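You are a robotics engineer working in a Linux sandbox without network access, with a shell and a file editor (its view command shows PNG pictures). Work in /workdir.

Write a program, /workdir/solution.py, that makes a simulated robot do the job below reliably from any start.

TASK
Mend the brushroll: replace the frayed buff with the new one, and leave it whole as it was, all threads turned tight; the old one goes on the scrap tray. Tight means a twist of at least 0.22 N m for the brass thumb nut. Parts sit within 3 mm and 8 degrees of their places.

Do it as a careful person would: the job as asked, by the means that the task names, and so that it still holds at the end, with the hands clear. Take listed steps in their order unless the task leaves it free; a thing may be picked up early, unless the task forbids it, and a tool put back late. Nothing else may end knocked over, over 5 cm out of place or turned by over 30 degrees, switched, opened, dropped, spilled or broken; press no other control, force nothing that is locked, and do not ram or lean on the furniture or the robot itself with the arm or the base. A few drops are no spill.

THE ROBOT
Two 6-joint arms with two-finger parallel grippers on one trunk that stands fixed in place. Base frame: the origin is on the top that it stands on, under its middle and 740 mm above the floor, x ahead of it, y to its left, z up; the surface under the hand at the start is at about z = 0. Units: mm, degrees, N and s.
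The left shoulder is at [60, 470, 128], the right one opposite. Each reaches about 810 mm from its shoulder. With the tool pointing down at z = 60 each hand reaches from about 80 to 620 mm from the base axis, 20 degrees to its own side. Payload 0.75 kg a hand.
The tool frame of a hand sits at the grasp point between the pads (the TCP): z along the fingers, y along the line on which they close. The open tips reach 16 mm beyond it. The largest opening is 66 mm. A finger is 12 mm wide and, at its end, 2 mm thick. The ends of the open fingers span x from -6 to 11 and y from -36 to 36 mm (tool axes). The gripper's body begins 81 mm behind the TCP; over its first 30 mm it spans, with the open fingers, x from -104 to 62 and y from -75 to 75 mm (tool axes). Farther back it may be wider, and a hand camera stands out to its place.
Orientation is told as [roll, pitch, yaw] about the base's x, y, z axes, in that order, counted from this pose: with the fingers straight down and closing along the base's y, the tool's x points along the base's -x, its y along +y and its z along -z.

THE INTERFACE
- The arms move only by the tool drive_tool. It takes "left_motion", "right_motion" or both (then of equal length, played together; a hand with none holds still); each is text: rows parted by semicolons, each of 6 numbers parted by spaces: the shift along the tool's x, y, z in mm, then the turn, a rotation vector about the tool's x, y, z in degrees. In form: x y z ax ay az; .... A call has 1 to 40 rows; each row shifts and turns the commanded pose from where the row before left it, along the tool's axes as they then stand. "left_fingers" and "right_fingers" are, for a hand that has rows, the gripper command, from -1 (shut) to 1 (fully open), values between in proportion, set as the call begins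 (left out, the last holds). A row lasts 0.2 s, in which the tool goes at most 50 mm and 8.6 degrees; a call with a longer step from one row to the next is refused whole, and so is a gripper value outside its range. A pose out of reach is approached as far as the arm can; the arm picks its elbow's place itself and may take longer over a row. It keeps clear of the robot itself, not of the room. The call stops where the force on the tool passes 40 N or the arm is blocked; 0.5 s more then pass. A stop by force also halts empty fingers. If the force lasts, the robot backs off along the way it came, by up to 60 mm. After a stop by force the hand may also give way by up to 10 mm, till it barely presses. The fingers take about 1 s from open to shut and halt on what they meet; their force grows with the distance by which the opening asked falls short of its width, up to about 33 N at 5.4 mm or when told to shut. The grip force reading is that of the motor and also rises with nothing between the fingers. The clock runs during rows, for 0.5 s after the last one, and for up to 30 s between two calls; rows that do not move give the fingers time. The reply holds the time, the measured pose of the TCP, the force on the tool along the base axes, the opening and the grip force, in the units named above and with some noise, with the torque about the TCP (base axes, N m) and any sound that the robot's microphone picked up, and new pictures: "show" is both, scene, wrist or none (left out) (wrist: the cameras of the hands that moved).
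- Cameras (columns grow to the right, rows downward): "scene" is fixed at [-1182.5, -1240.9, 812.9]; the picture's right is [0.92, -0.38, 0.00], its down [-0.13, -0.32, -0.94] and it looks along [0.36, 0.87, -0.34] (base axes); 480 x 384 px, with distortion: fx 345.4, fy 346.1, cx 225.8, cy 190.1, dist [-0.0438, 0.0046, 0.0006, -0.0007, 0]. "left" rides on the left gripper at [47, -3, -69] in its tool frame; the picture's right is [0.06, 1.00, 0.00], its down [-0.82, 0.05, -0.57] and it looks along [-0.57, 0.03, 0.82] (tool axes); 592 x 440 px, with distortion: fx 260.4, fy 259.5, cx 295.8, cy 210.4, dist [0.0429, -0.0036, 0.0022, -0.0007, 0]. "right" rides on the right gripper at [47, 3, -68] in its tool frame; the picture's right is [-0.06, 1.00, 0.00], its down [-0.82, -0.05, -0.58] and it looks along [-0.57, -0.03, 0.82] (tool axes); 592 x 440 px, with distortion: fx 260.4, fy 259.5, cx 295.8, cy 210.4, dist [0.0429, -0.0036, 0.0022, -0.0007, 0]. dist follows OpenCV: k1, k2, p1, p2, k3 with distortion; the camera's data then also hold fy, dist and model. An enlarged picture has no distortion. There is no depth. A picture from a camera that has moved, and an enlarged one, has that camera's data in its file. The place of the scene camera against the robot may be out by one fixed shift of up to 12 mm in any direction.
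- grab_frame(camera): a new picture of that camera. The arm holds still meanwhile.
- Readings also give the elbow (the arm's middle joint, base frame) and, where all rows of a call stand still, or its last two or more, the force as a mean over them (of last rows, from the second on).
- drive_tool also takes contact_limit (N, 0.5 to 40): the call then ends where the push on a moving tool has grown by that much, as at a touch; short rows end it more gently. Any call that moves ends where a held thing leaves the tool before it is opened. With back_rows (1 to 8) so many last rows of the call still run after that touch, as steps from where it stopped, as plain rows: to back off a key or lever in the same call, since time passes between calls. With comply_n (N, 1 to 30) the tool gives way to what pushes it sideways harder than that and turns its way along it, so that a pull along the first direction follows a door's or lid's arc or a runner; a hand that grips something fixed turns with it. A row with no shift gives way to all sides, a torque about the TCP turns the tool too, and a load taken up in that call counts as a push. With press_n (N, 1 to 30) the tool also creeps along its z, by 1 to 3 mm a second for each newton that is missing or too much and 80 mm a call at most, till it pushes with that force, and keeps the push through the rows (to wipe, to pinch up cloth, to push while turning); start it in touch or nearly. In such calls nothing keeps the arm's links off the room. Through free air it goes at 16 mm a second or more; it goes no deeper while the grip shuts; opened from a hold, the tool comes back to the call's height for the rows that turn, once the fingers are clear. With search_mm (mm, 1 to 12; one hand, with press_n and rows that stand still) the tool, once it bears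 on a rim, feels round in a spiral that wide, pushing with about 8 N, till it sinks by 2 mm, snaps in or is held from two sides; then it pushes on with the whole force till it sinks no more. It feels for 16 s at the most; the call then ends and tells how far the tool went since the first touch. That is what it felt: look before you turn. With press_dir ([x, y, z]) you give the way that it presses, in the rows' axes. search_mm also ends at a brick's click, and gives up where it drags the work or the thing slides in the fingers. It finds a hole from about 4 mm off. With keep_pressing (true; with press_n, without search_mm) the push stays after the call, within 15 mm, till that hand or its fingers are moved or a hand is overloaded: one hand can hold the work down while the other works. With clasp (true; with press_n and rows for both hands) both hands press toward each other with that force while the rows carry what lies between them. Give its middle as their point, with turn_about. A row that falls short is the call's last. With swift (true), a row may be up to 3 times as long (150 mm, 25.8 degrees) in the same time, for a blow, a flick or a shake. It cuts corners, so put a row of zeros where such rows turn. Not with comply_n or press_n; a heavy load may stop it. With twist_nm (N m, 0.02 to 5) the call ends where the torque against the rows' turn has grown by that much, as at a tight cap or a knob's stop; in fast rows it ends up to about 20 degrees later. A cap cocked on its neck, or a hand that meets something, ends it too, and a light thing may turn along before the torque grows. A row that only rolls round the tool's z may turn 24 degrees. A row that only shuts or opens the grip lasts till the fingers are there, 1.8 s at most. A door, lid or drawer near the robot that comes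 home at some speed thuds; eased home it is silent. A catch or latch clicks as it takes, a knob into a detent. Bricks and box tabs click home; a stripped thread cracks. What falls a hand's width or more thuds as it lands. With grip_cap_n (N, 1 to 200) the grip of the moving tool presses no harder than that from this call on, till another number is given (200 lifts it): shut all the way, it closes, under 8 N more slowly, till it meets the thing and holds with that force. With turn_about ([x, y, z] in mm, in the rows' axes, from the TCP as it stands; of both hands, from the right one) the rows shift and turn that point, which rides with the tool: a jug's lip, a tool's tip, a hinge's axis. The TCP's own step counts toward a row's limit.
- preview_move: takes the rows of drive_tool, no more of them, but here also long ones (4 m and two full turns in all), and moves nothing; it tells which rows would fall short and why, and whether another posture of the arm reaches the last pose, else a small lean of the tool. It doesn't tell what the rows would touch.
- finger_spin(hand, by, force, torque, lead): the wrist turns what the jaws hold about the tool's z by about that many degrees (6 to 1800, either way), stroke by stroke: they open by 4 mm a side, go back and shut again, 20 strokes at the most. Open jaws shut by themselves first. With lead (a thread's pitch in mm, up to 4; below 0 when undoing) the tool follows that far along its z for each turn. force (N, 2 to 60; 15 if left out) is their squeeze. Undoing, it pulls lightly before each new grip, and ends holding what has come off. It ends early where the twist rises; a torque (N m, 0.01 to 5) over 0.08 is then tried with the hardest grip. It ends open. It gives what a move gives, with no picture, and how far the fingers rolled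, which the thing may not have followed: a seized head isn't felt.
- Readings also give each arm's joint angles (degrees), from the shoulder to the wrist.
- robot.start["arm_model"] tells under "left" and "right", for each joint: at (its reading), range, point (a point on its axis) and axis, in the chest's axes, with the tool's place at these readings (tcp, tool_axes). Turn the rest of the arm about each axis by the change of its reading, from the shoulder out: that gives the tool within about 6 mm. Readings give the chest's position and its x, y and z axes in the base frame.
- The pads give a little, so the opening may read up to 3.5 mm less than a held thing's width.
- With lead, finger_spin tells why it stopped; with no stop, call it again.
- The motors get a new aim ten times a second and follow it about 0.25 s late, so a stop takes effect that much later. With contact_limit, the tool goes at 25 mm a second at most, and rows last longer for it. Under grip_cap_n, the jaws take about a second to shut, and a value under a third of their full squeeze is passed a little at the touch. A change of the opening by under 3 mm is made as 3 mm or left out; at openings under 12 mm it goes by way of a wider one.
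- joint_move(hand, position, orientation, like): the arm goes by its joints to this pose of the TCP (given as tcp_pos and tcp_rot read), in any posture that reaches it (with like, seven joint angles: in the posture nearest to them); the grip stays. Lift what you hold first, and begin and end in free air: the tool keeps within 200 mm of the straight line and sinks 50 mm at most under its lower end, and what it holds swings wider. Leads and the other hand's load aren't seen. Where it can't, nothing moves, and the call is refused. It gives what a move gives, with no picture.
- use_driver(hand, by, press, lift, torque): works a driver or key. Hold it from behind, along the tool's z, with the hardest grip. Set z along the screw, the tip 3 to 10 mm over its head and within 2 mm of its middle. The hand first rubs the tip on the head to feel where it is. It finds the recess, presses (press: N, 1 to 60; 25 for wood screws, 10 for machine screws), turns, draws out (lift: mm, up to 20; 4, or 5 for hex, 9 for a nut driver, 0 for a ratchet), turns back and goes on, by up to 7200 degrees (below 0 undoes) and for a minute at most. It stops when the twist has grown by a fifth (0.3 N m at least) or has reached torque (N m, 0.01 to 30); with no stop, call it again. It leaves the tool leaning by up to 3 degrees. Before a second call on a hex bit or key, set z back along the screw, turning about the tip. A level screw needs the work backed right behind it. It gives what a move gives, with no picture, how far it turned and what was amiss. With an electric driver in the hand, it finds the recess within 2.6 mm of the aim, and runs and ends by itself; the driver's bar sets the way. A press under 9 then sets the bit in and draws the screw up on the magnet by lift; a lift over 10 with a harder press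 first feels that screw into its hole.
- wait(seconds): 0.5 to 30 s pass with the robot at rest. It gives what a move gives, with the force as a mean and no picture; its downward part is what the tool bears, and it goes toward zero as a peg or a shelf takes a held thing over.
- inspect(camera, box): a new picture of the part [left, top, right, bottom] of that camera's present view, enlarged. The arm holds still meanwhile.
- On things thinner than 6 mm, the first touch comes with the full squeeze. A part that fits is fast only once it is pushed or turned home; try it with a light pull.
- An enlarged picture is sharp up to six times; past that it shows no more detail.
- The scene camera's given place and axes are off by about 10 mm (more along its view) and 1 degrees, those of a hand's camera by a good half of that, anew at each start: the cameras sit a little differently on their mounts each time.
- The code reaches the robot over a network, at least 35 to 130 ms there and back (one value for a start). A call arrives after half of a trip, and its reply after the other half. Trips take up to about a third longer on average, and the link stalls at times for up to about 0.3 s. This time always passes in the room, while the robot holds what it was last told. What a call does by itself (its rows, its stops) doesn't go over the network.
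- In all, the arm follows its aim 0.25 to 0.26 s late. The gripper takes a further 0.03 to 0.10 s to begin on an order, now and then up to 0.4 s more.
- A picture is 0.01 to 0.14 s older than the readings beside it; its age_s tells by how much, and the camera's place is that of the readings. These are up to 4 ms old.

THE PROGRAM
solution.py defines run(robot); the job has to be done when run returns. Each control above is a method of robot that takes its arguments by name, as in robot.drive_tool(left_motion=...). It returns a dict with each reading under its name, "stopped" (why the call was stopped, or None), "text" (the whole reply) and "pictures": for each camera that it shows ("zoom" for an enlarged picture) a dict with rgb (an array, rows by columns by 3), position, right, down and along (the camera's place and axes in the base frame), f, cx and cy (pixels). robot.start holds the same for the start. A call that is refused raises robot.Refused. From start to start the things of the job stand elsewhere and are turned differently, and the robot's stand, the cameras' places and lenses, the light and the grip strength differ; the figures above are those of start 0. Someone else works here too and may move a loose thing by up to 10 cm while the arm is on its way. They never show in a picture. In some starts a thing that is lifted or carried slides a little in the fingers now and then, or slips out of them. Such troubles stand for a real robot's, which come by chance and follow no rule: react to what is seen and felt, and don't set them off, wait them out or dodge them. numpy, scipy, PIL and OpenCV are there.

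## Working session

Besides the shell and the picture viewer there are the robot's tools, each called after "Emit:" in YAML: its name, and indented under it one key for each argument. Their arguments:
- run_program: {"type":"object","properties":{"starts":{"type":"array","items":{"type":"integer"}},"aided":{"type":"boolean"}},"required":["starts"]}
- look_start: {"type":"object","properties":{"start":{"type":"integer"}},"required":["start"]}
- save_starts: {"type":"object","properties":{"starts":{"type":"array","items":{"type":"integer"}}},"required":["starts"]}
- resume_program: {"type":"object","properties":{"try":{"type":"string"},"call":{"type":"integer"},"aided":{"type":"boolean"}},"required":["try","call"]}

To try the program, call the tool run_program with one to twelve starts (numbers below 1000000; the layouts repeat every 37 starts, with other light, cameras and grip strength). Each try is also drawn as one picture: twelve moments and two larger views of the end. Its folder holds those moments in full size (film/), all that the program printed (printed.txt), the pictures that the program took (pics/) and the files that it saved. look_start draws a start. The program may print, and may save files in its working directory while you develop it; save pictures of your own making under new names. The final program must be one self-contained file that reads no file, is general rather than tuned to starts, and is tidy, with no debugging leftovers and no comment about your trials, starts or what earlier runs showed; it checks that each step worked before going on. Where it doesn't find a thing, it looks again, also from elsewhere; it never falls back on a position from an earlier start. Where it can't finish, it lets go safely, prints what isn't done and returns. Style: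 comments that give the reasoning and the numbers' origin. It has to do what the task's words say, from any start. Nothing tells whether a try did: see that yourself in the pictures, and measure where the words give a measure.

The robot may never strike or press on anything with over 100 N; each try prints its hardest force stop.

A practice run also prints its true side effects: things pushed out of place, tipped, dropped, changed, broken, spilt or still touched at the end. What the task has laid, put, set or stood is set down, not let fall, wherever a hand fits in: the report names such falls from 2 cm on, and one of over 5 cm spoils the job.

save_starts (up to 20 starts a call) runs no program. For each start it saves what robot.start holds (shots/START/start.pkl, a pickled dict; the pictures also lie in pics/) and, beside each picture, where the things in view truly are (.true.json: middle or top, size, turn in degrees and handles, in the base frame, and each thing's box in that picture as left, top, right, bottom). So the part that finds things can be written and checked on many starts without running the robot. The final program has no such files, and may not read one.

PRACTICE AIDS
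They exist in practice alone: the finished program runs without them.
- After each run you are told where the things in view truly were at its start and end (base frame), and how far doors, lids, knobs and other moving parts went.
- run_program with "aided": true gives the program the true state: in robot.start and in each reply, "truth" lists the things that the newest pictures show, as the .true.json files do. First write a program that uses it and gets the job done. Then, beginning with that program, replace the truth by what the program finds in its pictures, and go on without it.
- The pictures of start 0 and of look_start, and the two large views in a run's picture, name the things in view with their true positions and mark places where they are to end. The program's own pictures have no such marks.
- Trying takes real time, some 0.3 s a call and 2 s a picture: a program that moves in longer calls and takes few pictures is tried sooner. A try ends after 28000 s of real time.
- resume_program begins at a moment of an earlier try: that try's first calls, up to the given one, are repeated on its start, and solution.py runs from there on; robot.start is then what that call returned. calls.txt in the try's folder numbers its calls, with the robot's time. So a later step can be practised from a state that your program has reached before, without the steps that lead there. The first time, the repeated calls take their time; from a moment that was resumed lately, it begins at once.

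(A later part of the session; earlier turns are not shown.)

Emit:
run_program:
  starts: [226,271,273,279,281,282,283,286,288,289,290,294]
  aided: true

```text
start 226: the program ran to its end; ended at 726 s after 474 calls; force stops 0; side effects: none; picture: runs/051_start226/film.png
truly, at the start (base frame, mm): brushroll stand middle [193.0, -90.0, 65.0], turned -89.0 degrees; black bristle ring middle [193.0, -90.0, 40.0], turned -89.0 degrees; black bristle ring middle [193.0, -90.0, 58.0], turned -89.0 degrees; buff middle [159.0, 35.0, 9.0], turned -81.0 degrees; tan bristle ring middle [193.0, -90.0, 94.0], turned -89.0 degrees; frayed buff middle [193.0, -90.0, 76.0], turned -89.0 degrees; scrap tray middle [367.0, -98.0, 12.0], turned -93.0 degrees; fir cut-out middle [259.0, 457.0, 59.0], turned -87.0 degrees; forest cut-out middle [346.0, 432.0, 58.0], turned -87.0 degrees; shortbread middle [371.0, -468.0, 10.0], turned -2.0 degrees; flameless candle middle [351.0, 603.0, 23.0], turned -87.0 degrees; forest scene leaflet middle [503.0, 641.0, 133.0], turned -87.0 degrees; slotted scene base middle [220.0, 625.0, 15.0], turned -87.0 degrees; gift box leaflet middle [558.0, -302.0, 133.0], turned 93.0 degrees; brushroll leaflet middle [543.0, 200.0, 133.0], turned -83.0 degrees
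truly, at the end (base frame, mm): brushroll stand middle [193.0, -90.0, 65.0], turned -89.0 degrees; black bristle ring middle [193.0, -90.0, 40.0], turned -89.0 degrees; black bristle ring middle [193.0, -90.0, 58.0], turned -89.0 degrees; buff middle [193.0, -90.0, 76.0], turned -86.0 degrees; tan bristle ring middle [193.0, -90.0, 94.0], turned -88.0 degrees; clamping flange middle [193.0, -90.0, 109.0], turned -87.0 degrees; brass thumb nut middle [193.0, -90.0, 124.0], turned -87.0 degrees; frayed buff middle [368.0, -95.0, 13.0], turned -89.0 degrees; scrap tray middle [367.0, -98.0, 12.0], turned -93.0 degrees; fir cut-out middle [259.0, 457.0, 59.0], turned -87.0 degrees; forest cut-out middle [346.0, 432.0, 58.0], turned -87.0 degrees; shortbread middle [371.0, -468.0, 10.0], turned -2.0 degrees; slotted scene base middle [220.0, 625.0, 15.0], turned -87.0 degrees; flameless candle middle [351.0, 603.0, 23.0], turned -87.0 degrees; gift box leaflet middle [558.0, -302.0, 133.0], turned 93.0 degrees; brushroll leaflet middle [543.0, 200.0, 133.0], turned -83.0 degrees
truly, parts that move: green gift box right front ear turns from 90 (shut) to 0 (open) degrees: -0 at the start, -0 to -0 on the way, -0 at the end
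Looking again: the hand felt its load go.
The thumb nut was tightened to 0.47 N m.
The brushroll has its new buff, the nut is tight, and the frayed buff is on the scrap tray.

start 271: the program ran to its end; ended at 1550 s after 855 calls; force stops 0; side effects: none; picture: runs/051_start271/film.png
truly, at the start (base frame, mm): brushroll stand middle [220.0, 49.0, 65.0], turned -108.0 degrees; black bristle ring middle [220.0, 49.0, 40.0], turned -108.0 degrees; black bristle ring middle [220.0, 49.0, 58.0], turned -108.0 degrees; buff middle [151.0, 276.0, 27.0], turned 176.0 degrees; tan bristle ring middle [220.0, 49.0, 94.0], turned -108.0 degrees; clamping flange middle [220.0, 49.0, 109.0], turned -108.0 degrees; brass thumb nut middle [220.0, 49.0, 124.0], turned -108.0 degrees; frayed buff middle [220.0, 49.0, 76.0], turned -108.0 degrees; scrap tray middle [222.0, -226.0, 12.0], turned 130.0 degrees; brushroll leaflet middle [516.0, 67.0, 133.0], turned -84.0 degrees; moose cut-out middle [214.0, 335.0, 41.0], turned -89.0 degrees; forest cut-out middle [384.0, 360.0, 58.0], turned -89.0 degrees; fir cut-out middle [299.0, 389.0, 59.0], turned -89.0 degrees
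truly, at the end (base frame, mm): brushroll stand middle [220.0, 49.0, 65.0], turned -108.0 degrees; black bristle ring middle [220.0, 49.0, 40.0], turned -108.0 degrees; black bristle ring middle [220.0, 49.0, 58.0], turned -108.0 degrees; buff middle [220.0, 49.0, 76.0], turned -108.0 degrees; tan bristle ring middle [220.0, 49.0, 94.0], turned -108.0 degrees; clamping flange middle [220.0, 49.0, 109.0], turned -108.0 degrees; brass thumb nut middle [220.0, 49.0, 124.0], turned -98.0 degrees; frayed buff middle [225.0, -227.0, 13.0], turned -124.0 degrees; scrap tray middle [222.0, -226.0, 12.0], turned 130.0 degrees; fir cut-out middle [299.0, 389.0, 59.0], turned -89.0 degrees; moose cut-out middle [214.0, 335.0, 41.0], turned -89.0 degrees; forest cut-out middle [384.0, 360.0, 58.0], turned -89.0 degrees; slotted scene base middle [267.0, 558.0, 15.0], turned -89.0 degrees; shortbread middle [366.0, -541.0, 10.0], turned -4.0 degrees; gift box leaflet middle [561.0, -384.0, 133.0], turned 91.0 degrees; forest scene leaflet middle [551.0, 561.0, 133.0], turned -89.0 degrees
Looking again: the hand felt its load go.
Looking again: the hand felt its load go.
Looking again: the thumb nut does not go on the stud.
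The thumb nut was tightened to 0.47 N m.
The brushroll has its new buff, the nut is tight, and the frayed buff is on the scrap tray.

start 273: the program ran to its end; ended at 1348 s after 733 calls; force stops 0; side effects: none; picture: runs/051_start273/film.png
truly, at the start (base frame, mm): brushroll stand middle [199.0, -19.0, 65.0], turned -115.0 degrees; black bristle ring middle [199.0, -19.0, 40.0], turned -115.0 degrees; black bristle ring middle [199.0, -19.0, 58.0], turned -115.0 degrees; buff middle [330.0, 357.0, 43.0], turned 93.0 degrees; tan bristle ring middle [199.0, -19.0, 94.0], turned -115.0 degrees; clamping flange middle [199.0, -20.0, 109.0], turned -115.0 degrees; brass thumb nut middle [199.0, -19.0, 124.0], turned -115.0 degrees; frayed buff middle [199.0, -19.0, 76.0], turned -115.0 degrees; scrap tray middle [345.0, -274.0, 12.0], turned 43.0 degrees; brushroll leaflet middle [526.0, 30.0, 133.0], turned -88.0 degrees; gift box leaflet middle [547.0, -412.0, 133.0], turned 88.0 degrees; moose cut-out middle [232.0, 321.0, 41.0], turned -92.0 degrees; shortbread middle [345.0, -561.0, 10.0], turned -7.0 degrees; forest cut-out middle [396.0, 340.0, 58.0], turned -92.0 degrees; fir cut-out middle [312.0, 371.0, 59.0], turned -92.0 degrees
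truly, at the end (base frame, mm): brushroll stand middle [195.0, -27.0, 65.0], turned -114.0 degrees; black bristle ring middle [196.0, -27.0, 40.0], turned -114.0 degrees; black bristle ring middle [196.0, -27.0, 58.0], turned -114.0 degrees; buff middle [195.0, -27.0, 76.0], turned -115.0 degrees; tan bristle ring middle [195.0, -26.0, 94.0], turned -114.0 degrees; clamping flange middle [196.0, -27.0, 109.0], turned -114.0 degrees; brass thumb nut middle [195.0, -27.0, 124.0], turned -120.0 degrees; frayed buff middle [347.0, -273.0, 13.0], turned -87.0 degrees; scrap tray middle [352.0, -272.0, 12.0], turned 43.0 degrees; fir cut-out middle [312.0, 371.0, 59.0], turned -92.0 degrees; moose cut-out middle [232.0, 321.0, 41.0], turned -92.0 degrees; forest cut-out middle [397.0, 340.0, 58.0], turned -92.0 degrees; slotted scene base middle [294.0, 541.0, 15.0], turned -92.0 degrees; shortbread middle [345.0, -561.0, 10.0], turned -7.0 degrees; flameless candle middle [423.0, 507.0, 23.0], turned -92.0 degrees; gift box leaflet middle [547.0, -412.0, 133.0], turned 88.0 degrees
Looking again: the frayed buff does not come off.
Looking again: the hand felt its load go.
The thumb nut was tightened to 0.37 N m.
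The brushroll has its new buff, the nut is tight, and the frayed buff is on the scrap tray.

start 279: the program ran to its end; ended at 1680 s after 820 calls; force stops 0; side effects: none; picture: runs/051_start279/film.png
truly, at the start (base frame, mm): brushroll stand middle [194.0, -34.0, 65.0], turned -16.0 degrees; black bristle ring middle [194.0, -34.0, 40.0], turned -16.0 degrees; black bristle ring middle [194.0, -34.0, 58.0], turned -16.0 degrees; buff middle [202.0, 27.0, 10.0], turned -40.0 degrees; tan bristle ring middle [194.0, -34.0, 94.0], turned -16.0 degrees; clamping flange middle [194.0, -34.0, 109.0], turned -16.0 degrees; brass thumb nut middle [194.0, -34.0, 124.0], turned -16.0 degrees; frayed buff middle [194.0, -34.0, 76.0], turned -16.0 degrees; scrap tray middle [303.0, -287.0, 12.0], turned 128.0 degrees; brushroll leaflet middle [549.0, 108.0, 133.0], turned -86.0 degrees; gift box leaflet middle [568.0, -374.0, 133.0], turned 88.0 degrees; shortbread middle [367.0, -524.0, 10.0], turned -6.0 degrees; moose cut-out middle [247.0, 357.0, 41.0], turned -92.0 degrees; forest cut-out middle [418.0, 375.0, 58.0], turned -92.0 degrees; fir cut-out middle [334.0, 408.0, 59.0], turned -92.0 degrees
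truly, at the end (base frame, mm): brushroll stand middle [193.0, -24.0, 65.0], turned -10.0 degrees; black bristle ring middle [193.0, -24.0, 40.0], turned -10.0 degrees; black bristle ring middle [193.0, -24.0, 58.0], turned -10.0 degrees; buff middle [193.0, -24.0, 76.0], turned -101.0 degrees; tan bristle ring middle [193.0, -24.0, 94.0], turned -11.0 degrees; clamping flange middle [193.0, -24.0, 109.0], turned -10.0 degrees; brass thumb nut middle [193.0, -24.0, 124.0], turned 32.0 degrees; frayed buff middle [306.0, -285.0, 13.0], turned -49.0 degrees; scrap tray middle [306.0, -289.0, 12.0], turned 128.0 degrees; fir cut-out middle [334.0, 408.0, 59.0], turned -92.0 degrees; forest cut-out middle [418.0, 375.0, 58.0], turned -92.0 degrees; shortbread middle [367.0, -524.0, 10.0], turned -6.0 degrees; slotted scene base middle [308.0, 578.0, 15.0], turned -92.0 degrees; gift box leaflet middle [568.0, -374.0, 133.0], turned 88.0 degrees; forest scene leaflet middle [592.0, 571.0, 133.0], turned -92.0 degrees
Looking again: the hand felt its load go.
Looking again: the hand felt its load go.
Looking again: the hand felt its load go.
The thumb nut was tightened to 0.55 N m.
The brushroll has its new buff, the nut is tight, and the frayed buff is on the scrap tray.

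start 281: the simulator could not run this start; take another

start 282: the program ran to its end; ended at 1151 s after 630 calls; force stops 1, the hardest at 40 N; side effects: none; picture: runs/051_start282/film.png
truly, at the start (base frame, mm): brushroll stand middle [244.0, 73.0, 67.0], turned -74.0 degrees; black bristle ring middle [244.0, 74.0, 42.0], turned -74.0 degrees; black bristle ring middle [244.0, 74.0, 60.0], turned -74.0 degrees; buff middle [238.0, 149.0, 11.0], turned -84.0 degrees; tan bristle ring middle [245.0, 73.0, 96.0], turned -74.0 degrees; clamping flange middle [245.0, 72.0, 111.0], turned -74.0 degrees; brass thumb nut middle [245.0, 72.0, 126.0], turned -74.0 degrees; frayed buff middle [245.0, 73.0, 78.0], turned -74.0 degrees; scrap tray middle [242.0, -175.0, 12.0], turned -18.0 degrees; brushroll leaflet middle [532.0, 124.0, 133.0], turned -87.0 degrees; gift box leaflet middle [496.0, -358.0, 133.0], turned 87.0 degrees; moose cut-out middle [193.0, 381.0, 41.0], turned -93.0 degrees; forest cut-out middle [364.0, 395.0, 58.0], turned -93.0 degrees; fir cut-out middle [281.0, 429.0, 59.0], turned -93.0 degrees; green gift box right front ear middle [640.0, -136.0, 2.0], turned to -0.0 degrees (shut 90.0, open 0.0); green gift box right side middle [635.0, -238.0, 2.0], turned to 0.0 degrees (shut 90.0, open 0.0)
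truly, at the end (base frame, mm): brushroll stand middle [239.0, 92.0, 65.0], turned -71.0 degrees; black bristle ring middle [239.0, 92.0, 40.0], turned -70.0 degrees; black bristle ring middle [239.0, 92.0, 58.0], turned -70.0 degrees; buff middle [239.0, 92.0, 76.0], turned 109.0 degrees; tan bristle ring middle [239.0, 92.0, 94.0], turned -72.0 degrees; clamping flange middle [239.0, 92.0, 109.0], turned -71.0 degrees; brass thumb nut middle [239.0, 92.0, 124.0], turned -72.0 degrees; frayed buff middle [244.0, -175.0, 13.0], turned -32.0 degrees; scrap tray middle [240.0, -174.0, 12.0], turned -18.0 degrees; fir cut-out middle [281.0, 429.0, 59.0], turned -93.0 degrees; forest cut-out middle [364.0, 395.0, 58.0], turned -93.0 degrees; shortbread middle [292.0, -503.0, 10.0], turned -8.0 degrees; gift box leaflet middle [496.0, -358.0, 133.0], turned 87.0 degrees; slotted scene base middle [259.0, 600.0, 15.0], turned -93.0 degrees; flameless candle middle [388.0, 564.0, 23.0], turned -93.0 degrees; forest scene leaflet middle [543.0, 586.0, 133.0], turned -93.0 degrees
truly, parts that move: green gift box right front ear turns from 90 (shut) to 0 (open) degrees: -0 at the start, -0 to -0 on the way, -0 at the end; green gift box right side turns from 90 (shut) to 0 (open) degrees: 0 at the start, 0 to 0 on the way, 0 at the end
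Looking again: the hand felt its load go.
Looking again: the new buff does not come off.
The thumb nut was tightened to 0.57 N m.
The brushroll has its new buff, the nut is tight, and the frayed buff is on the scrap tray.

start 283: the program ran to its end; ended at 1171 s after 607 calls; force stops 0; side effects: none; picture: runs/051_start283/film.png
truly, at the start (base frame, mm): brushroll stand middle [268.0, 149.0, 65.0], turned -114.0 degrees; black bristle ring middle [268.0, 149.0, 40.0], turned -114.0 degrees; black bristle ring middle [268.0, 149.0, 58.0], turned -114.0 degrees; buff middle [267.0, 219.0, 11.0], turned -91.0 degrees; tan bristle ring middle [268.0, 149.0, 94.0], turned -114.0 degrees; clamping flange middle [268.0, 149.0, 109.0], turned -114.0 degrees; brass thumb nut middle [268.0, 149.0, 124.0], turned -114.0 degrees; frayed buff middle [268.0, 149.0, 76.0], turned -114.0 degrees; scrap tray middle [357.0, -235.0, 12.0], turned 55.0 degrees; moose cut-out middle [192.0, 418.0, 41.0], turned -86.0 degrees; brushroll leaflet middle [533.0, 169.0, 133.0], turned -90.0 degrees; fir cut-out middle [273.0, 477.0, 59.0], turned -86.0 degrees; forest cut-out middle [360.0, 453.0, 58.0], turned -86.0 degrees; gift box leaflet middle [584.0, -277.0, 133.0], turned 94.0 degrees
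truly, at the end (base frame, mm): brushroll stand middle [262.0, 154.0, 65.0], turned -111.0 degrees; black bristle ring middle [262.0, 154.0, 40.0], turned -111.0 degrees; black bristle ring middle [262.0, 154.0, 58.0], turned -111.0 degrees; buff middle [262.0, 153.0, 76.0], turned 160.0 degrees; tan bristle ring middle [262.0, 154.0, 94.0], turned -111.0 degrees; clamping flange middle [262.0, 153.0, 109.0], turned -110.0 degrees; brass thumb nut middle [262.0, 154.0, 124.0], turned -90.0 degrees; frayed buff middle [358.0, -234.0, 13.0], turned 98.0 degrees; scrap tray middle [357.0, -236.0, 12.0], turned 55.0 degrees; fir cut-out middle [273.0, 477.0, 59.0], turned -86.0 degrees; forest cut-out middle [360.0, 453.0, 58.0], turned -86.0 degrees; shortbread middle [399.0, -446.0, 10.0], turned -1.0 degrees; slotted scene base middle [230.0, 644.0, 15.0], turned -86.0 degrees; brushroll leaflet middle [533.0, 169.0, 133.0], turned -90.0 degrees; gift box leaflet middle [584.0, -277.0, 133.0], turned 94.0 degrees; forest scene leaflet middle [513.0, 665.0, 133.0], turned -86.0 degrees
The thumb nut was tightened to 0.53 N m.
The brushroll has its new buff, the nut is tight, and the frayed buff is on the scrap tray.

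start 286: the program ran to its end; ended at 1324 s after 658 calls; force stops 0; side effects: none; picture: runs/051_start286/film.png
truly, at the start (base frame, mm): brushroll stand middle [316.0, 57.0, 65.0], turned -35.0 degrees; black bristle ring middle [316.0, 57.0, 40.0], turned -35.0 degrees; black bristle ring middle [316.0, 57.0, 58.0], turned -35.0 degrees; buff middle [357.0, 116.0, 11.0], turned -57.0 degrees; tan bristle ring middle [316.0, 57.0, 94.0], turned -35.0 degrees; clamping flange middle [316.0, 57.0, 109.0], turned -35.0 degrees; brass thumb nut middle [316.0, 57.0, 124.0], turned -35.0 degrees; frayed buff middle [316.0, 57.0, 76.0], turned -35.0 degrees; scrap tray middle [274.0, -142.0, 12.0], turned 134.0 degrees; moose cut-out middle [247.0, 353.0, 41.0], turned -94.0 degrees; brushroll leaflet middle [576.0, 101.0, 133.0], turned -87.0 degrees; forest cut-out middle [418.0, 365.0, 58.0], turned -94.0 degrees; fir cut-out middle [335.0, 400.0, 59.0], turned -94.0 degrees; gift box leaflet middle [540.0, -389.0, 133.0], turned 86.0 degrees; green gift box right front ear middle [688.0, -168.0, 2.0], turned to -0.0 degrees (shut 90.0, open 0.0)
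truly, at the end (base frame, mm): brushroll stand middle [301.0, 56.0, 65.0], turned -24.0 degrees; black bristle ring middle [301.0, 56.0, 40.0], turned -24.0 degrees; black bristle ring middle [301.0, 56.0, 58.0], turned -24.0 degrees; buff middle [301.0, 56.0, 76.0], turned -25.0 degrees; tan bristle ring middle [301.0, 56.0, 94.0], turned -24.0 degrees; clamping flange middle [301.0, 56.0, 109.0], turned -24.0 degrees; brass thumb nut middle [301.0, 56.0, 124.0], turned -37.0 degrees; frayed buff middle [277.0, -140.0, 13.0], turned -123.0 degrees; scrap tray middle [276.0, -143.0, 12.0], turned 135.0 degrees; moose cut-out middle [247.0, 353.0, 41.0], turned -94.0 degrees; forest cut-out middle [418.0, 365.0, 58.0], turned -94.0 degrees; shortbread middle [335.0, -531.0, 10.0], turned -8.0 degrees; slotted scene base middle [315.0, 572.0, 15.0], turned -94.0 degrees; gift box leaflet middle [540.0, -389.0, 133.0], turned 86.0 degrees
truly, parts that move: green gift box right front ear turns from 90 (shut) to 0 (open) degrees: -0 at the start, -0 to -0 on the way, -0 at the end
Looking again: the hand felt its load go.
The thumb nut was tightened to 0.53 N m.
The brushroll has its new buff, the nut is tight, and the frayed buff is on the scrap tray.

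start 288: the program ran to its end; ended at 1721 s after 924 calls; force stops 0; side effects: none; picture: runs/051_start288/film.png
truly, at the start (base frame, mm): brushroll stand middle [270.0, -20.0, 65.0], turned -157.0 degrees; black bristle ring middle [270.0, -20.0, 40.0], turned -157.0 degrees; black bristle ring middle [270.0, -20.0, 58.0], turned -157.0 degrees; tan bristle ring middle [270.0, -20.0, 94.0], turned -157.0 degrees; clamping flange middle [270.0, -20.0, 109.0], turned -157.0 degrees; brass thumb nut middle [270.0, -20.0, 124.0], turned -157.0 degrees; frayed buff middle [270.0, -20.0, 76.0], turned -157.0 degrees; scrap tray middle [229.0, -213.0, 12.0], turned -107.0 degrees; gift box leaflet middle [530.0, -314.0, 133.0], turned 88.0 degrees; brushroll leaflet middle [527.0, 181.0, 133.0], turned -90.0 degrees; shortbread middle [329.0, -463.0, 10.0], turned -7.0 degrees
truly, at the end (base frame, mm): brushroll stand middle [270.0, -19.0, 65.0], turned -157.0 degrees; black bristle ring middle [270.0, -19.0, 40.0], turned -157.0 degrees; black bristle ring middle [270.0, -19.0, 58.0], turned -157.0 degrees; buff middle [270.0, -19.0, 76.0], turned -157.0 degrees; tan bristle ring middle [270.0, -20.0, 94.0], turned -157.0 degrees; clamping flange middle [270.0, -19.0, 109.0], turned -157.0 degrees; brass thumb nut middle [270.0, -19.0, 124.0], turned -146.0 degrees; frayed buff middle [232.0, -215.0, 13.0], turned -122.0 degrees; scrap tray middle [232.0, -214.0, 12.0], turned -107.0 degrees; moose cut-out middle [213.0, 419.0, 41.0], turned -92.0 degrees; fir cut-out middle [300.0, 469.0, 59.0], turned -92.0 degrees; forest cut-out middle [384.0, 436.0, 58.0], turned -92.0 degrees; shortbread middle [329.0, -463.0, 10.0], turned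 -7.0 degrees; gift box leaflet middle [530.0, -314.0, 133.0], turned 88.0 degrees; slotted scene base middle [275.0, 639.0, 15.0], turned -92.0 degrees; brushroll leaflet middle [527.0, 181.0, 133.0], turned -90.0 degrees
Looking again: the hand met something beside the new buff.
Looking again: the hand felt its load go.
Looking again: the hand felt its load go.
Looking again: the hand felt its load go.
The thumb nut was tightened to 0.46 N m.
The brushroll has its new buff, the nut is tight, and the frayed buff is on the scrap tray.

start 289: the simulator could not run this start; take another

start 290: the simulator could not run this start; take another

start 294: the simulator could not run this start; take another
```

```bash
cd /workdir && ls -d runs/051* && for s in 281 289 290 294; do echo "== $s"; ls runs/051_start$s 2>/dev/null | head -8; tail -3 runs/051_start$s/calls.txt 2>/dev/null; tail -3 runs/051_start$s/log.txt 2>/dev/null| cut -c1-160; done; df -h /workdir | tail -1; du -sh runs
```

```text
runs/051_start226
runs/051_start271
runs/051_start273
runs/051_start279
runs/051_start281
runs/051_start282
runs/051_start283
runs/051_start286
runs/051_start288
runs/051_start289
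runs/051_start290
runs/051_start294
== 281
log.txt
pics
printed.txt
replies.pkl
solution.py
v001.pkl
v002.pkl
v003.pkl
      TRUE brass thumb nut [183.0, 71.0, 127.0] -75.0 2
      TRUE frayed buff [182.0, 73.0, 78.0] -37.0 2
waited c456 t=1354 l [177.9 70.2 133.0] [-0.5 0.2 -135.7] F [-3.6 -1.5 9.1] Tz 0.05 w 33.2 23.8 lag [-1.4 0.6 0.7 0.3 -0.9 -0.6]  
== 289
log.txt
pics
printed.txt
replies.pkl
solution.py
v001.pkl
v002.pkl
v003.pkl
  SEE sight v270 new buff [428.6 544.2 23.5] n [0.01 0.   1.  ] share 0.06 score 0.10 y0 side -1.2
  SEE sight v271 new buff [429.2 533.7 18.0] n [-0.04 -0.03  1.  ] share 0.08 score 0.11 y0 side -1.4
  SEE aslant v272 new buff [449.7 500.4 20.4] n [ 0.89 -0.01  0.46] share 0.01 score 0.00 y0 side 0.0
== 290
log.txt
pics
printed.txt
replies.pkl
solution.py
v001.pkl
v002.pkl
v003.pkl
      TRUE brushroll stand [204.0, 100.0, 65.0] -117.0 0
      TRUE brass thumb nut [204.0, 100.0, 128.0] -56.0 0
run down c782 t=1910 l [199.8 102.8 136.3] [-0.3 -0.4 138.9] F [0.6 -0.7 -0.4] Tz 0.09 w 32.4 17.1 lag [-0.1 0.2 -0.2 0.0 0.4 -0.4]  
== 294
log.txt
pics
printed.txt
replies.pkl
solution.py
v001.pkl
v002.pkl
v003.pkl
  SEE sight v575 thumb nut [383.7 -379.3 28.3] n [-0.01 -0.03  1.  ] share 0.42 score 0.45 y0 side 6.0
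  SEE aslant v576 thumb nut [422.1 -363.5 39.1] n [0.75 0.5  0.42] share 0.03 score 0.00 y0 side 0.0
TROUBLE the thumb nut is nowhere to be seen
/dev/vda        252G   32G   50G  40% /
31G	runs
```

```bash
cd /workdir && grep -n "STOPPED" runs/051_start282/log.txt | cut -c1-260; ./mh 051_start282 "passed its limit" 14 10 2>/dev/null | head -60
```

```text
119:STOPPED c118 t=372 l [228.1 197.1 28.7] [-0.4 -29.6 -82.5] F [-0.3 0.4 0.3] Tz 0.05 w 44.4 18.6 lag [0.0 0.0 0.0 0.0 0.0 0.0] stopped in row 20 (left hand): the force on the tool passed its limit at 40 N (the readings are from after the stop); the commande
283:STOPPED c328 t=715 l [241.6 89.1 89.0] [0.0 -0.2 -71.3] F [-0.3 -0.1 1.1] Tz 0.0 w 50.2 3.0 lag [0.0 0.0 0.0 0.0 0.0 0.0] stopped in row 4 (left hand): the held thing left the tool; the commanded pose is now the measured one 
375:STOPPED c409 t=832 l [228.8 193.6 20.6] [0.1 -0.3 91.4] F [0.1 0.0 1.1] Tz 0.0 w 45.8 14.0 lag [0.0 0.0 0.0 0.0 0.0 0.0] stopped in row 2 (left hand): the held thing left the tool; the commanded pose is now the measured one 
378:STOPPED c411 t=835 l [228.8 193.6 20.6] [0.1 -0.3 91.4] F [-0.1 0.2 -0.7] Tz -0.01 w 49.7 5.1 lag [0.0 0.0 0.0 0.0 0.0 0.0] stopped in row 2 (left hand): the held thing left the tool; the commanded pose is now the measured one 
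412:STOPPED c431 t=862 l [241.6 87.2 123.4] [-0.3 -0.3 -101.6] F [-0.6 -0.3 0.7] Tz -0.21 w 48.0 25.1 lag [0.0 0.0 0.0 0.0 0.0 0.0] stopped in row 2 (left hand): the held thing left the tool; the commanded pose is now the measured one 
429:STOPPED c448 t=880 l [240.6 91.8 87.4] [0.1 0.3 -70.7] F [0.2 1.1 1.8] Tz 0.0 w 50.2 3.4 lag [0.0 0.0 0.0 0.0 0.0 0.0] stopped in row 4 (left hand): the held thing left the tool; the commanded pose is now the measured one 
585:STOPPED c612 t=1129 l [240.6 89.3 135.3] [-0.1 -0.2 -134.2] F [1.1 -2.6 1.3] Tz -0.26 w 32.4 18.2 lag [0.0 0.0 0.0 0.0 0.0 0.0] stopped in row 23 (left hand): the torque grew by the amount asked; the commanded pose is now the measured one 
```

```bash
cd /workdir && for s in 226 271 273 279 281 282 283 286 288 289 290 294; do echo "$s $(stat -c %y runs/051_start$s/log.txt | cut -c12-19) $(ls runs/051_start$s/*.pkl | wc -l) $(du -sh runs/051_start$s | cut -f1)"; done; for s in 281 289 290 294; do echo "== $s"; cat runs/051_start$s/printed.txt; done
```

```text
226 20:15:36 55 106M
271 20:25:36 189 350M
273 20:22:58 155 291M
279 20:36:28 141 264M
281 20:51:16 180 341M
282 20:29:16 98 191M
283 20:24:24 96 182M
286 20:31:40 107 211M
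288 20:28:41 213 398M
289 20:51:39 278 507M
290 20:50:53 131 257M
294 20:51:35 582 1.1G
== 281
== 289
== 290
Looking again: the hand felt its load go.
== 294
Looking again: the hand felt its load go.
Looking again: [ 321. -128.   31.] is out of the right arm's reach.
Looking again: the right arm was stopped on its way.
Looking again: [ 311. -140.  182.] is out of the right arm's reach.
Looking again: the hand felt its load go.
Looking again: [ 317. -134.  182.] is out of the right arm's reach.
Looking again: the thumb nut is not between the fingers.
Looking again: the thumb nut does not go on the stud.
Stopped: the thumb nut is nowhere to be seen. Not done: thumb nut on the spindle.
```

```bash
cd /workdir && ./lg 051_start294 'TRUE\|glide\|stroke\|waited' | head -120
```

```text
calib 0.1838733398314754 3777 [ 0.25 -0.24 0.45 0.74 -0.33 1.96 -0.48 0.33 -2.41 0. -0.08 -0.11] [-0.77 -0.55 0.61 0.77 2.11 -1.7 -1.04 2.28 4.69 -0.4
stand [186. -48. 0.] tray [ 386. -386. 0.]
 SEE sight v017 new buff [285.9 452.5 16.1] n [ 0.02 -0.01 1. ] share 0.30 score 0.44 y0 side -10.5
 SEE sight v018 new buff [287.4 451.9 16.1] n [ 0.02 -0.01 1. ] share 0.31 score 0.43 y0 side -21.8
at foot [186. -48. 0.] [224. 22. 0.] 79.64923100695951 19:58:21
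 SEE aslant v022 new buff [223.4 20.9 20.4] n [-0.01 -0.05 1. ] share 0.52 score 0.00 y0 side 0.0
 SEE stand v028 thumb nut [177.7 -64.7 141.0] n [-0.09 -0.14 0.99] share 0.80 score 0.78 y1 side -19.3
 settled 1 [ 1.41 0.1 -0.24]
pinched c73 t=180 l [226.5 26.6 22.3] [0.2 -29.9 -118.7] F [-0.8 2.8 1.5] Tz -0.01 w 45.6 15.4 
pulled c76 t=204 l [247.8 62.3 32.1] [-0.5 -30.0 -117.9] F [3.0 -3.7 -1.7] Tz 0.05 w 44.5 18.4 
at foot [182. -40. 0.] [242. 52. 0.] 109.83624174196785 20:00:31
 SEE sight v032 new buff [245.1 55.1 18.7] n [ 0. -0.01 1. ] share 0.99 score 0.96 y0 side -29.2
calib 0.17746209622895476 4349 [ 0.27 -0.31 0.49 0.72 -0.32 1.96 -0.69 0.41 -2.12 0.03 -0.06 -0.12] [-0.78 -0.52 0.63 0.79 2.05 -1.71 -0.87 2.29 4.42 
stand [184. -38. 0.] tray [ 386. -384. 0.]
 SEE sight v049 new buff [245.1 55.6 18.8] n [ 0. -0. 1.] share 0.95 score 0.96 y0 side -29.0
 SEE sight v050 thumb nut [183.1 -39.9 132.7] n [0.01 0. 1. ] share 0.90 score 0.82 y1 side 4.8
 settled 2 [-0.16 -1.09 0.69]
gripped thumb nut c143 t=361 r [183.7 -39.3 133.3] [-0.2 0.2 74.3] F [-0.7 -1.4 0.6] Tz 0.0 w 33.4 22.1 
 SEE sight v051 thumb nut [183.0 -40.2 140.5] n [-0. -0. 1.] share 0.99 score 0.78 y1 side -37.8
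 settled 0 [0.38 0.24 0.31]
gripped thumb nut c202 t=467 r [183.8 -39.9 143.0] [-0.1 -0.4 74.0] F [0.1 0.9 0.9] Tz -0.04 w 32.3 22.3 
 SEE hand v052 thumb nut [0.2 0.3 2.2] n [-0.01 0. -1. ] share 0.99 score 0.88 y1 side 20.9
set down thumb nut short 1.2 c217 t=484 r [166.8 -202.2 20.3] [-0.1 -0.5 68.5] F [-0.8 -4.3 16.8] Tz -0.05 w 32.3 23.2 
 SEE sight v053 flange [182.2 -40.3 115.0] n [-0. 0.02 1. ] share 0.97 score 0.89 y0 side 14.3
 settled 0 [-0.09 -1.01 2.08]
gripped flange c231 t=502 r [182.8 -42.6 118.6] [-0.1 0.5 74.0] F [-1.2 -1.1 3.5] Tz -0.02 w 40.3 19.1 
 SEE hand v054 flange [-1.7 0.6 4.3] n [ 0.01 -0.01 -1. ] share 0.94 score 0.93 y0 side -28.3
set down flange short 2.3 c245 t=518 r [267.8 -180.6 16.5] [-0.4 0.5 54.3] F [-0.1 -1.1 5.2] Tz 0.01 w 40.3 19.8 
 SEE sight v055 tan ring [182.7 -40.5 103.8] n [0. 0. 1.] share 0.93 score 0.62 y1 side 12.3
 settled 2 [-0.66 -0.36 -0.67]
gripped tan ring c263 t=541 r [183.7 -40.4 106.5] [-0.1 0.2 74.1] F [0.1 1.1 3.4] Tz -0.03 w 52.5 13.2 
 SEE hand v056 tan ring [1.1 0.4 5.9] n [-0. -0. -1.] share 1.00 score 0.77 y1 side -23.6
set down tan ring short 3.2 c282 t=562 r [330.2 -117.1 25.0] [0.1 -0.6 52.6] F [0.0 -2.0 7.0] Tz 0.03 w 52.1 15.9 
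 SEE sight v057 frayed buff [182.6 -40.3 84.9] n [-0.02 -0. 1. ] share 0.92 score 0.72 y0 side 11.3
 settled 0 [ 0.12 -1.2 -1.4 ]
regrip c296 t=581 r [183.7 -40.0 87.0] [0.0 0.1 101.5] F [0.1 -1.2 0.0] Tz 0.03 w 51.0 1.1 
gripped frayed buff c298 t=584 r [183.6 -39.9 86.9] [0.0 0.0 101.4] F [-0.6 -1.4 -0.4] Tz 0.0 w 50.8 2.4 
 SEE hand v058 frayed buff [0.9 0.3 2.0] n [-0.01 0.01 -1. ] share 0.96 score 0.67 y0 side -0.7
set down frayed buff short 2.8 c319 t=608 r [388.4 -383.5 22.8] [0.6 -1.3 4.6] F [-0.6 -2.0 5.8] Tz 0.0 w 50.8 3.3 
 SEE sight v059 frayed buff [387.7 -382.2 22.6] n [-0. 0.01 1. ] share 0.96 score 0.80 y0 side 4.8
tray now [ 384. -380. 0.]
 SEE sight v063 new buff [245.1 56.5 18.5] n [0. 0. 1.] share 1.00 score 0.96 y0 side -28.5
 settled 2 [-0.44 1.1 0.45]
 SEE again v064 new buff [245.8 56.0 18.1] n [ 0. -0. 1.] share 1.00 score 0.94 y0 side -29.7
gripped new buff c346 t=651 r [244.7 56.2 18.1] [-0.1 0.2 61.5] F [0.4 2.2 3.7] Tz -0.02 w 51.4 2.0 
 SEE tip v065 spindle's tip [182.9 -40.1 130.0] n [-0. 0. 1.] share 1.00 score 0.98 y0 side 12.8
 SEE hand v066 new buff [-0.6 0.5 -1.7] n [-0.01 0. -1. ] share 0.99 score 0.89 y0 side 1.9
 settled 1 [ 0.47 -0.06 0. ]
put on new buff short -0.2 c371 t=678 r [184.1 -40.4 83.1] [0.2 -0.8 104.5] F [0.4 -0.5 2.6] Tz 0.0 w 51.4 1.6 
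 SEE sight v067 new buff [183.1 -40.0 85.1] n [-0. 0. 1.] share 0.94 score 0.87 y0 side 12.3
 SEE sight v068 tan ring [329.2 -116.9 19.9] n [0. 0. 1.] share 1.00 score 0.77 y1 side -13.5
 settled 0 [0.27 0.33 1.26]
 SEE again v069 tan ring [329.6 -117.5 19.0] n [0. 0. 1.] share 1.00 score 0.73 y1 side -13.5
gripped tan ring c389 t=700 r [329.7 -118.0 21.5] [-0.1 0.1 52.6] F [-1.2 -0.9 4.5] Tz 0.05 w 52.3 12.8 
 SEE tip v070 spindle's tip [183.0 -40.2 130.0] n [-0. -0. 1.] share 1.00 score 0.97 y0 side 13.0
 SEE hand v071 tan ring [-0.6 0.4 6.0] n [-0.04 -0. -1. ] share 0.99 score 0.68 y1 side -23.4
 settled 2 [ 0.07 -0.09 1.35]
put on tan ring short 0.4 c413 t=727 r [183.9 -41.3 109.3] [0.1 -2.3 79.3] F [-0.9 -1.3 1.4] Tz -0.01 w 52.3 12.3 
 SEE sight v072 tan ring [183.4 -40.0 103.8] n [0. 0.01 1. ] share 0.93 score 0.62 y1 side 12.8
 SEE sight v073 flange [267.9 -178.4 12.4] n [-0. 0.01 1. ] share 1.00 score 0.99 y0 side -7.2
 settled 4 [-1.32 -0.62 0.24]
 SEE again v074 flange [268.5 -178.8 12.4] n [-0. -0. 1.] share 1.00 score 0.98 y0 side -7.5
gripped flange c438 t=758 r [267.2 -178.5 18.1] [-0.1 -0.2 54.3] F [1.1 0.7 5.2] Tz 0.03 w 40.5 18.1 
 SEE tip v075 spindle's tip [182.9 -40.2 130.0] n [0. 0. 1.] share 1.00 score 0.97 y1 side 12.8
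 SEE hand v076 flange [-1.0 0.4 7.3] n [ 0. -0. -1.] share 0.94 score 0.85 y0 side -24.5
 settled 1 [ 0.41 0.75 -1.11]
put on flange short 8.1 c454 t=776 r [183.8 -41.0 130.4] [-0.2 0.0 78.3] F [-1.3 0.0 10.5] Tz 0.0 w 40.3 16.6 
put on flange short 1.8 c461 t=783 r [183.7 -41.2 124.1] [-0.2 0.0 78.2] F [-1.5 -2.7 1.1] Tz -0.03 w 40.3 17.5 
 SEE sight v077 flange [182.9 -40.4 114.8] n [-0. 0.02 1. ] share 0.99 score 0.90 y0 side 14.0
 SEE sight v078 thumb nut [165.6 -202.1 17.5] n [0.01 0. 1. ] share 0.99 score 0.96 y1 side -41.2
 settled 3 [-0.1 0.17 -0.12]
 SEE again v079 thumb nut [166.3 -202.5 18.2] n [-0. 0. 1.] share 1.00 score 0.94 y1 side -43.0
gripped thumb nut c484 t=811 r [165.3 -203.9 19.1] [-0.2 0.3 68.5] F [-0.3 -0.2 1.3] Tz 0.03 w 32.3 22.7 
 TEXT c491 heard: thud
 TEXT c491 stopped in row 7 (right hand): the held thing left the tool; the commanded pose is now the measured one
STOPPED c491 t=820 r [170.9 -170.9 183.3] [-0.5 -0.4 69.7] F [0.3 0.4 -0.3] Tz 0.0 w 0.0 4.3 stopped in row 7 (right hand): the held thing left the to
MISHAP the hand felt its load go
unloaded c492 t=820 r [170.9 -170.9 183.3] [-0.5 -0.4 69.7] F [0.1 -0.4 0.1] Tz 0.0 w 0.0 4.9 
 SEE sight v080 thumb nut [153.6 -161.3 11.2] n [0.01 0.01 1. ] share 0.10 score 0.08 y0 side 6.3
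 SEE sight v081 thumb nut [153.7 -162.5 7.8] n [ 0. -0. 1.] share 0.08 score 0.08 y0 side 4.0
 SEE aslant v082 thumb nut [138.3 -178.2 42.4] n [-0.96 -0.1 0.25] share 0.02 score 0.00 y0 side 0.0
 SEE sight v088 thumb nut [179.9 -47.2 140.3] n [0. 0.01 1. ] share 0.76 score 0.68 y0 side 12.8
 SEE sight v088 thumb nut [179.9 -47.2 140.3] n [0. 0.01 1. ] share 0.76 score 0.65 y0 side 12.8
 SEE sight v088 thumb nut [178.0 -48.6 147.8] n [0.02 0.17 0.99] share 0.63 score 0.50 y0 side 13.7
 SEE sight v089 thumb nut [178.5 -51.7 139.1] n [-0. -0. 1.] share 0.78 score 0.78 y0 side 13.5
 SEE sight v089 thumb nut [178.5 -51.7 139.1] n [-0. 0. 1.] share 0.79 score 0.75 y0 side 13.5
 SEE sight v089 thumb nut [177.4 -56.8 148.4] n [-0.13 0.01 0.99] share 0.68 score 0.48 y0 side 12.1
outlines [ 238. -268. 19.] [180. -52. 19.] [492. 142. 19.] blobs [ 232. -266. 21.45] [148. -82. 21.45] [196. 60. 21.45] [160. 280. 21.45] [376. 222. 2
 SEE sight v093 thumb nut [240.1 -267.2 14.0] n [0.15 0.11 0.98] share 0.79 score 0.93 y1 side 20.2
 SEE sight v094 thumb nut [241.0 -266.5 13.1] n [0.16 0.14 0.98] share 0.62 score 0.88 y1 side 18.2
 SEE aslant v095 thumb nut [239.7 -268.1 1.0] n [-0.01 -0. -1. ] share 0.74 score 0.00 y0 side 0.0
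turn up 1844.9908059909362 [ 244.55 -263.77 20.91] [-0. 40. 42.03] 40 -100.25976656436274
 settled 1 [-0.49 0.65 1.26]
gripped thumb nut c552 t=958 r [243.5 -263.6 20.1] [-0.1 40.1 41.9] F [1.5 2.1 0.4] Tz 0.02 w 33.4 22.6 
MISHAP [ 321. -128. 31.] is out of the right arm's reach
 SEE hand v101 thumb nut [0.7 0.9 7.9] n [-0.73 0.04 0.68] share 0.75 score 0.77 y1 side -36.2
unloaded c572 t=986 r [224.6 -199.9 19.3] [0.0 -0.4 48.8] F [0.3 0.4 4.7] Tz -0.04 w 33.4 10.3 
 SEE sight v102 thumb nut [226.2 -196.5 13.6] n [0.12 0.14 0.98] share 0.80 score 0.92 y1 side 29.8
 SEE sight v103 thumb nut [226.4 -195.7 12.6] n [0.12 0.17 0.98] share 0.63 score 0.88 y1 side -44.4
 SEE aslant v104 thumb nut [225.5 -197.8 0.9] n [-0. -0. -1.] share 0.73 score 0.00 y0 side 0.0
turn up 1823.278677426592 [ 221.99 -203.13 20.82] [ -0. -40. 56.9] -40 99.74775477950675
STOPPED c593 t=1040 r [204.9 -230.1 63.4] [0.4 -40.4 57.3] F [-0.1 -0.2 1.4] Tz 0.01 w 65.9 0.1 
MISHAP the right arm was stopped on its way
 SEE sight v110 thumb nut [226.2 -196.3 13.4] n [0.12 0.13 0.98] share 0.81 score 0.91 y1 side 29.8
 SEE sight v111 thumb nut [226.8 -195.4 10.9] n [0.12 0.15 0.98] share 0.65 score 0.86 y1 side -44.9
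 SEE aslant v112 thumb nut [225.7 -197.7 0.8] n [-0. -0. -1.] share 0.74 score 0.00 y0 side 0.0
turn up 1833.4859362423483 [ 221.64 -202.65 20.72] [ 0. -40. 51.08] -40 99.873626718183
 settled 1 [ 0.52 -0.48 -0.51]
gripped thumb nut c621 t=1106 r [221.9 -202.8 20.1] [0.2 -39.7 51.0] F [0.1 -1.9 1.4] Tz 0.0 w 33.4 21.9 
MISHAP [ 311. -140. 182.] is out of the right arm's reach
 SEE hand v118 thumb nut [8.6 0.6 20.2] n [0.65 0.01 0.76] share 0.40 score 0.39 y1 side 3.5
 TEXT c630 stopped in row 4 (right hand): the held thing left the tool; the commanded pose is now the measured one
STOPPED c630 t=1116 r [219.6 -202.1 62.8] [-0.3 -16.7 50.3] F [-1.6 -2.7 -0.2] Tz -0.05 w 16.2 0.0 stopped in row 4 (right hand): the held thing left 
MISHAP the hand felt its load go
unloaded c631 t=1117 r [220.3 -201.8 63.1] [-0.4 -16.8 50.2] F [-0.1 -0.8 1.9] Tz -0.02 w 0.0 14.1 
 SEE sight v119 thumb nut [227.2 -193.1 12.6] n [0.12 0.14 0.98] share 0.75 score 0.91 y1 side 33.0
 SEE sight v120 thumb nut [226.4 -193.9 17.7] n [0.02 0.24 0.97] share 0.62 score 0.85 y1 side -11.4
 SEE aslant v121 thumb nut [226.4 -194.6 0.9] n [-0. -0.01 -1. ] share 0.72 score 0.00 y0 side 0.0
turn up 1824.0311429710591 [ 223.74 -200.4 20.81] [ 0. -40. 65.13] -40 99.6365725671883
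 settled 2 [-0.61 0.79 0.1 ]
```

```bash
cd /workdir && ./lg 051_start294 'TRUE\|glide\|stroke\|waited' | sed -n 121,165p; grep -n "TRUE brass" runs/051_start294/log.txt | tail -40 | cut -c1-100 | awk 'NR%2==0'; grep "STOPPED c593" runs/051_start294/log.txt | cut -c100-400
```

```text
gripped thumb nut c665 t=1188 r [223.2 -199.7 20.5] [0.3 -40.0 65.0] F [-0.7 -2.0 0.5] Tz 0.01 w 32.3 22.0 
MISHAP [ 317. -134. 182.] is out of the right arm's reach
 SEE hand v127 thumb nut [7.8 0.0 16.7] n [ 0.64 -0.01 0.77] share 0.47 score 0.40 y1 side 7.2
unloaded c682 t=1208 r [225.7 -198.4 29.7] [-0.0 -0.2 48.7] F [-1.1 -2.0 10.0] Tz 0.05 w 32.8 10.5 
 SEE sight v128 thumb nut [217.7 -205.9 14.9] n [0.09 0.11 0.99] share 0.88 score 0.94 y1 side 12.7
 settled 2 [ 0.67 0.41 -0.14]
 SEE again v129 thumb nut [220.6 -204.2 12.0] n [0.14 0.13 0.98] share 0.63 score 0.71 y1 side -44.4
gripped thumb nut c701 t=1232 r [216.3 -208.3 16.1] [0.1 0.2 48.7] F [0.2 -1.2 6.5] Tz -0.01 w 32.3 22.2 
 SEE tip v130 spindle's tip [183.0 -40.1 130.0] n [0. 0. 1.] share 1.00 score 0.97 y0 side 13.5
 SEE hand v131 thumb nut [-9.2 -0.1 6.9] n [-0.18 -0.01 -0.98] share 0.60 score 0.62 y1 side 4.1
 settled 5 [-0.19 -0.6 -0.34]
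nut on, short 0.6 c725 t=1262 r [180.7 -49.7 144.8] [-0.6 -10.2 74.3] F [0.5 0.5 0.5] Tz 0.06 w 32.3 22.3 
 TEXT c732 heard: thud
regrip c733 t=1275 r [187.4 -37.9 141.0] [-4.7 10.0 -134.6] F [0.0 -1.5 -2.5] Tz 0.02 w 0.0 11.0 
MISHAP the thumb nut is not between the fingers
 SEE sight v132 thumb nut [179.7 -46.7 140.1] n [0. 0. 1.] share 0.78 score 0.66 y0 side 13.0
 SEE sight v132 thumb nut [179.7 -46.7 140.1] n [-0. 0. 1.] share 0.79 score 0.62 y0 side 13.0
 SEE sight v132 thumb nut [178.7 -47.5 148.4] n [ 0.2 -0.06 0.98] share 0.62 score 0.51 y0 side 15.7
 SEE sight v133 thumb nut [178.5 -51.7 138.9] n [-0. -0. 1.] share 0.80 score 0.75 y0 side 13.0
 SEE sight v133 thumb nut [178.5 -51.7 139.0] n [-0. -0. 1.] share 0.79 score 0.72 y0 side 13.0
 SEE sight v133 thumb nut [177.2 -57.1 148.6] n [-0.08 0.05 1. ] share 0.65 score 0.50 y0 side 11.8
 SEE sight v134 thumb nut [179.8 -47.3 140.7] n [-0. 0.01 1. ] share 0.75 score 0.66 y0 side 12.8
 SEE sight v134 thumb nut [179.8 -47.3 140.8] n [-0. 0.02 1. ] share 0.74 score 0.64 y0 side 12.8
 SEE sight v134 thumb nut [178.8 -48.1 148.0] n [ 0.18 -0.02 0.98] share 0.60 score 0.51 y0 side 15.0
 SEE sight v135 thumb nut [178.4 -51.9 139.6] n [-0. 0. 1.] share 0.75 score 0.74 y0 side 13.5
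 SEE sight v135 thumb nut [178.4 -51.9 139.6] n [-0. 0. 1.] share 0.76 score 0.73 y0 side 13.5
 SEE sight v135 thumb nut [177.6 -56.5 147.3] n [-0.01 0.02 1. ] share 0.57 score 0.51 y0 side 13.3
outlines [224. 268. 19.] blobs [ -50. -184. 21.45] [224. 324. 21.45] [ -88. -122. 21.45] [302. 386. 21.45] [142. -46. 21.45] [374. 250. 21.45] [194. -
 SEE sight v139 thumb nut [227.6 273.9 20.8] n [0.08 0.01 1. ] share 0.53 score 0.22 y0 side 2.5
 SEE sight v140 thumb nut [234.3 249.0 27.0] n [0.08 0.05 1. ] share 0.56 score 0.29 y0 side 15.3
 SEE aslant v141 thumb nut [201.0 264.7 15.2] n [-0.96 -0.09 -0.25] share 0.09 score 0.00 y0 side 0.0
 SEE sight v147 thumb nut [129.4 -36.0 26.8] n [ 0.01 -0.01 1. ] share 0.12 score 0.19 y0 side -22.2
 SEE sight v148 thumb nut [128.8 -51.1 22.2] n [ 0. -0. 1.] share 0.08 score 0.23 y0 side 2.3
 SEE aslant v149 thumb nut [131.4 -56.4 33.0] n [ 0.97 0.2 -0.11] share 0.11 score 0.00 y0 side 0.0
 SEE sight v154 thumb nut [194.7 -1.0 12.5] n [0.01 0.21 0.98] share 0.35 score 0.19 y0 side -10.9
 SEE sight v155 thumb nut [190.1 -21.7 18.3] n [ 0. -0.02 1. ] share 0.42 score 0.30 y0 side 13.8
 SEE aslant v156 thumb nut [188.5 -20.9 24.4] n [-0.25 -0.86 0.45] share 0.17 score 0.00 y0 side 0.0
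 SEE sight v162 thumb nut [180.4 -47.0 139.4] n [-0.01 0.02 1. ] share 0.72 score 0.64 y0 side 14.0
 SEE sight v162 thumb nut [180.4 -47.0 139.4] n [-0.01 0.02 1. ] share 0.71 score 0.59 y0 side 14.0
 SEE sight v162 thumb nut [178.8 -48.5 145.6] n [-0.01 0.14 0.99] share 0.59 score 0.49 y0 side 13.4
 SEE sight v163 thumb nut [178.4 -52.6 139.3] n [ 0. -0. 1.] share 0.74 score 0.74 y0 side 13.3
 SEE sight v163 thumb nut [178.4 -52.6 139.3] n [ 0. -0. 1.] share 0.74 score 0.72 y0 side 13.3
 SEE sight v163 thumb nut [177.0 -58.4 149.4] n [-0.12 0.04 0.99] share 0.65 score 0.50 y0 side 11.1
calib 0.17385788614864067 4620 [ 0.28 -0.22 0.41 0.73 -0.33 1.97 -0.42 0.36 -2.22 -0.01 -0.08 -0.12] [-0.77 -0.57 0.71 0.76 2.04 -1.7 -0.83 2.2 4.35 -
stand [184. -40. 0.] tray [ 384. -386. 0.]
565:      TRUE brass thumb nut [231.0, -190.0, 55.0] 172.0 179
567:      TRUE brass thumb nut [235.0, -201.0, 54.0] 152.0 141
571:      TRUE brass thumb nut [234.0, -200.0, 45.0] 152.0 141
575:      TRUE brass thumb nut [232.0, -200.0, 35.0] 152.0 141
579:      TRUE brass thumb nut [230.0, -201.0, 25.0] 152.0 140
583:      TRUE brass thumb nut [231.0, -198.0, 18.0] 152.0 140
595:      TRUE brass thumb nut [224.0, -205.0, 10.0] 155.0 180
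599:      TRUE brass thumb nut [223.0, -206.0, 25.0] 155.0 180
603:      TRUE brass thumb nut [201.0, 2.0, 173.0] 180.0 179
607:      TRUE brass thumb nut [187.0, -46.0, 161.0] 180.0 170
609:      TRUE brass thumb nut [182.0, -45.0, 164.0] 179.0 169
611:      TRUE brass thumb nut [182.0, -45.0, 162.0] 179.0 170
613:      TRUE brass thumb nut [177.0, -48.0, 167.0] 180.0 169
615:      TRUE brass thumb nut [179.0, -44.0, 167.0] 180.0 169
617:      TRUE brass thumb nut [180.0, -46.0, 166.0] 180.0 169
619:      TRUE brass thumb nut [180.0, -44.0, 165.0] 180.0 169
622:      TRUE brass thumb nut [186.0, -46.0, 147.0] -180.0 169
626:      TRUE brass thumb nut [186.0, -46.0, 141.0] -180.0 170
631:      TRUE brass thumb nut [184.0, -48.0, 138.0] 33.0 170
637:      TRUE brass thumb nut [82.0, -328.0, 17.0] 32.0 90
 [0.0 0.0 0.0 0.0 0.0 0.0]  
```

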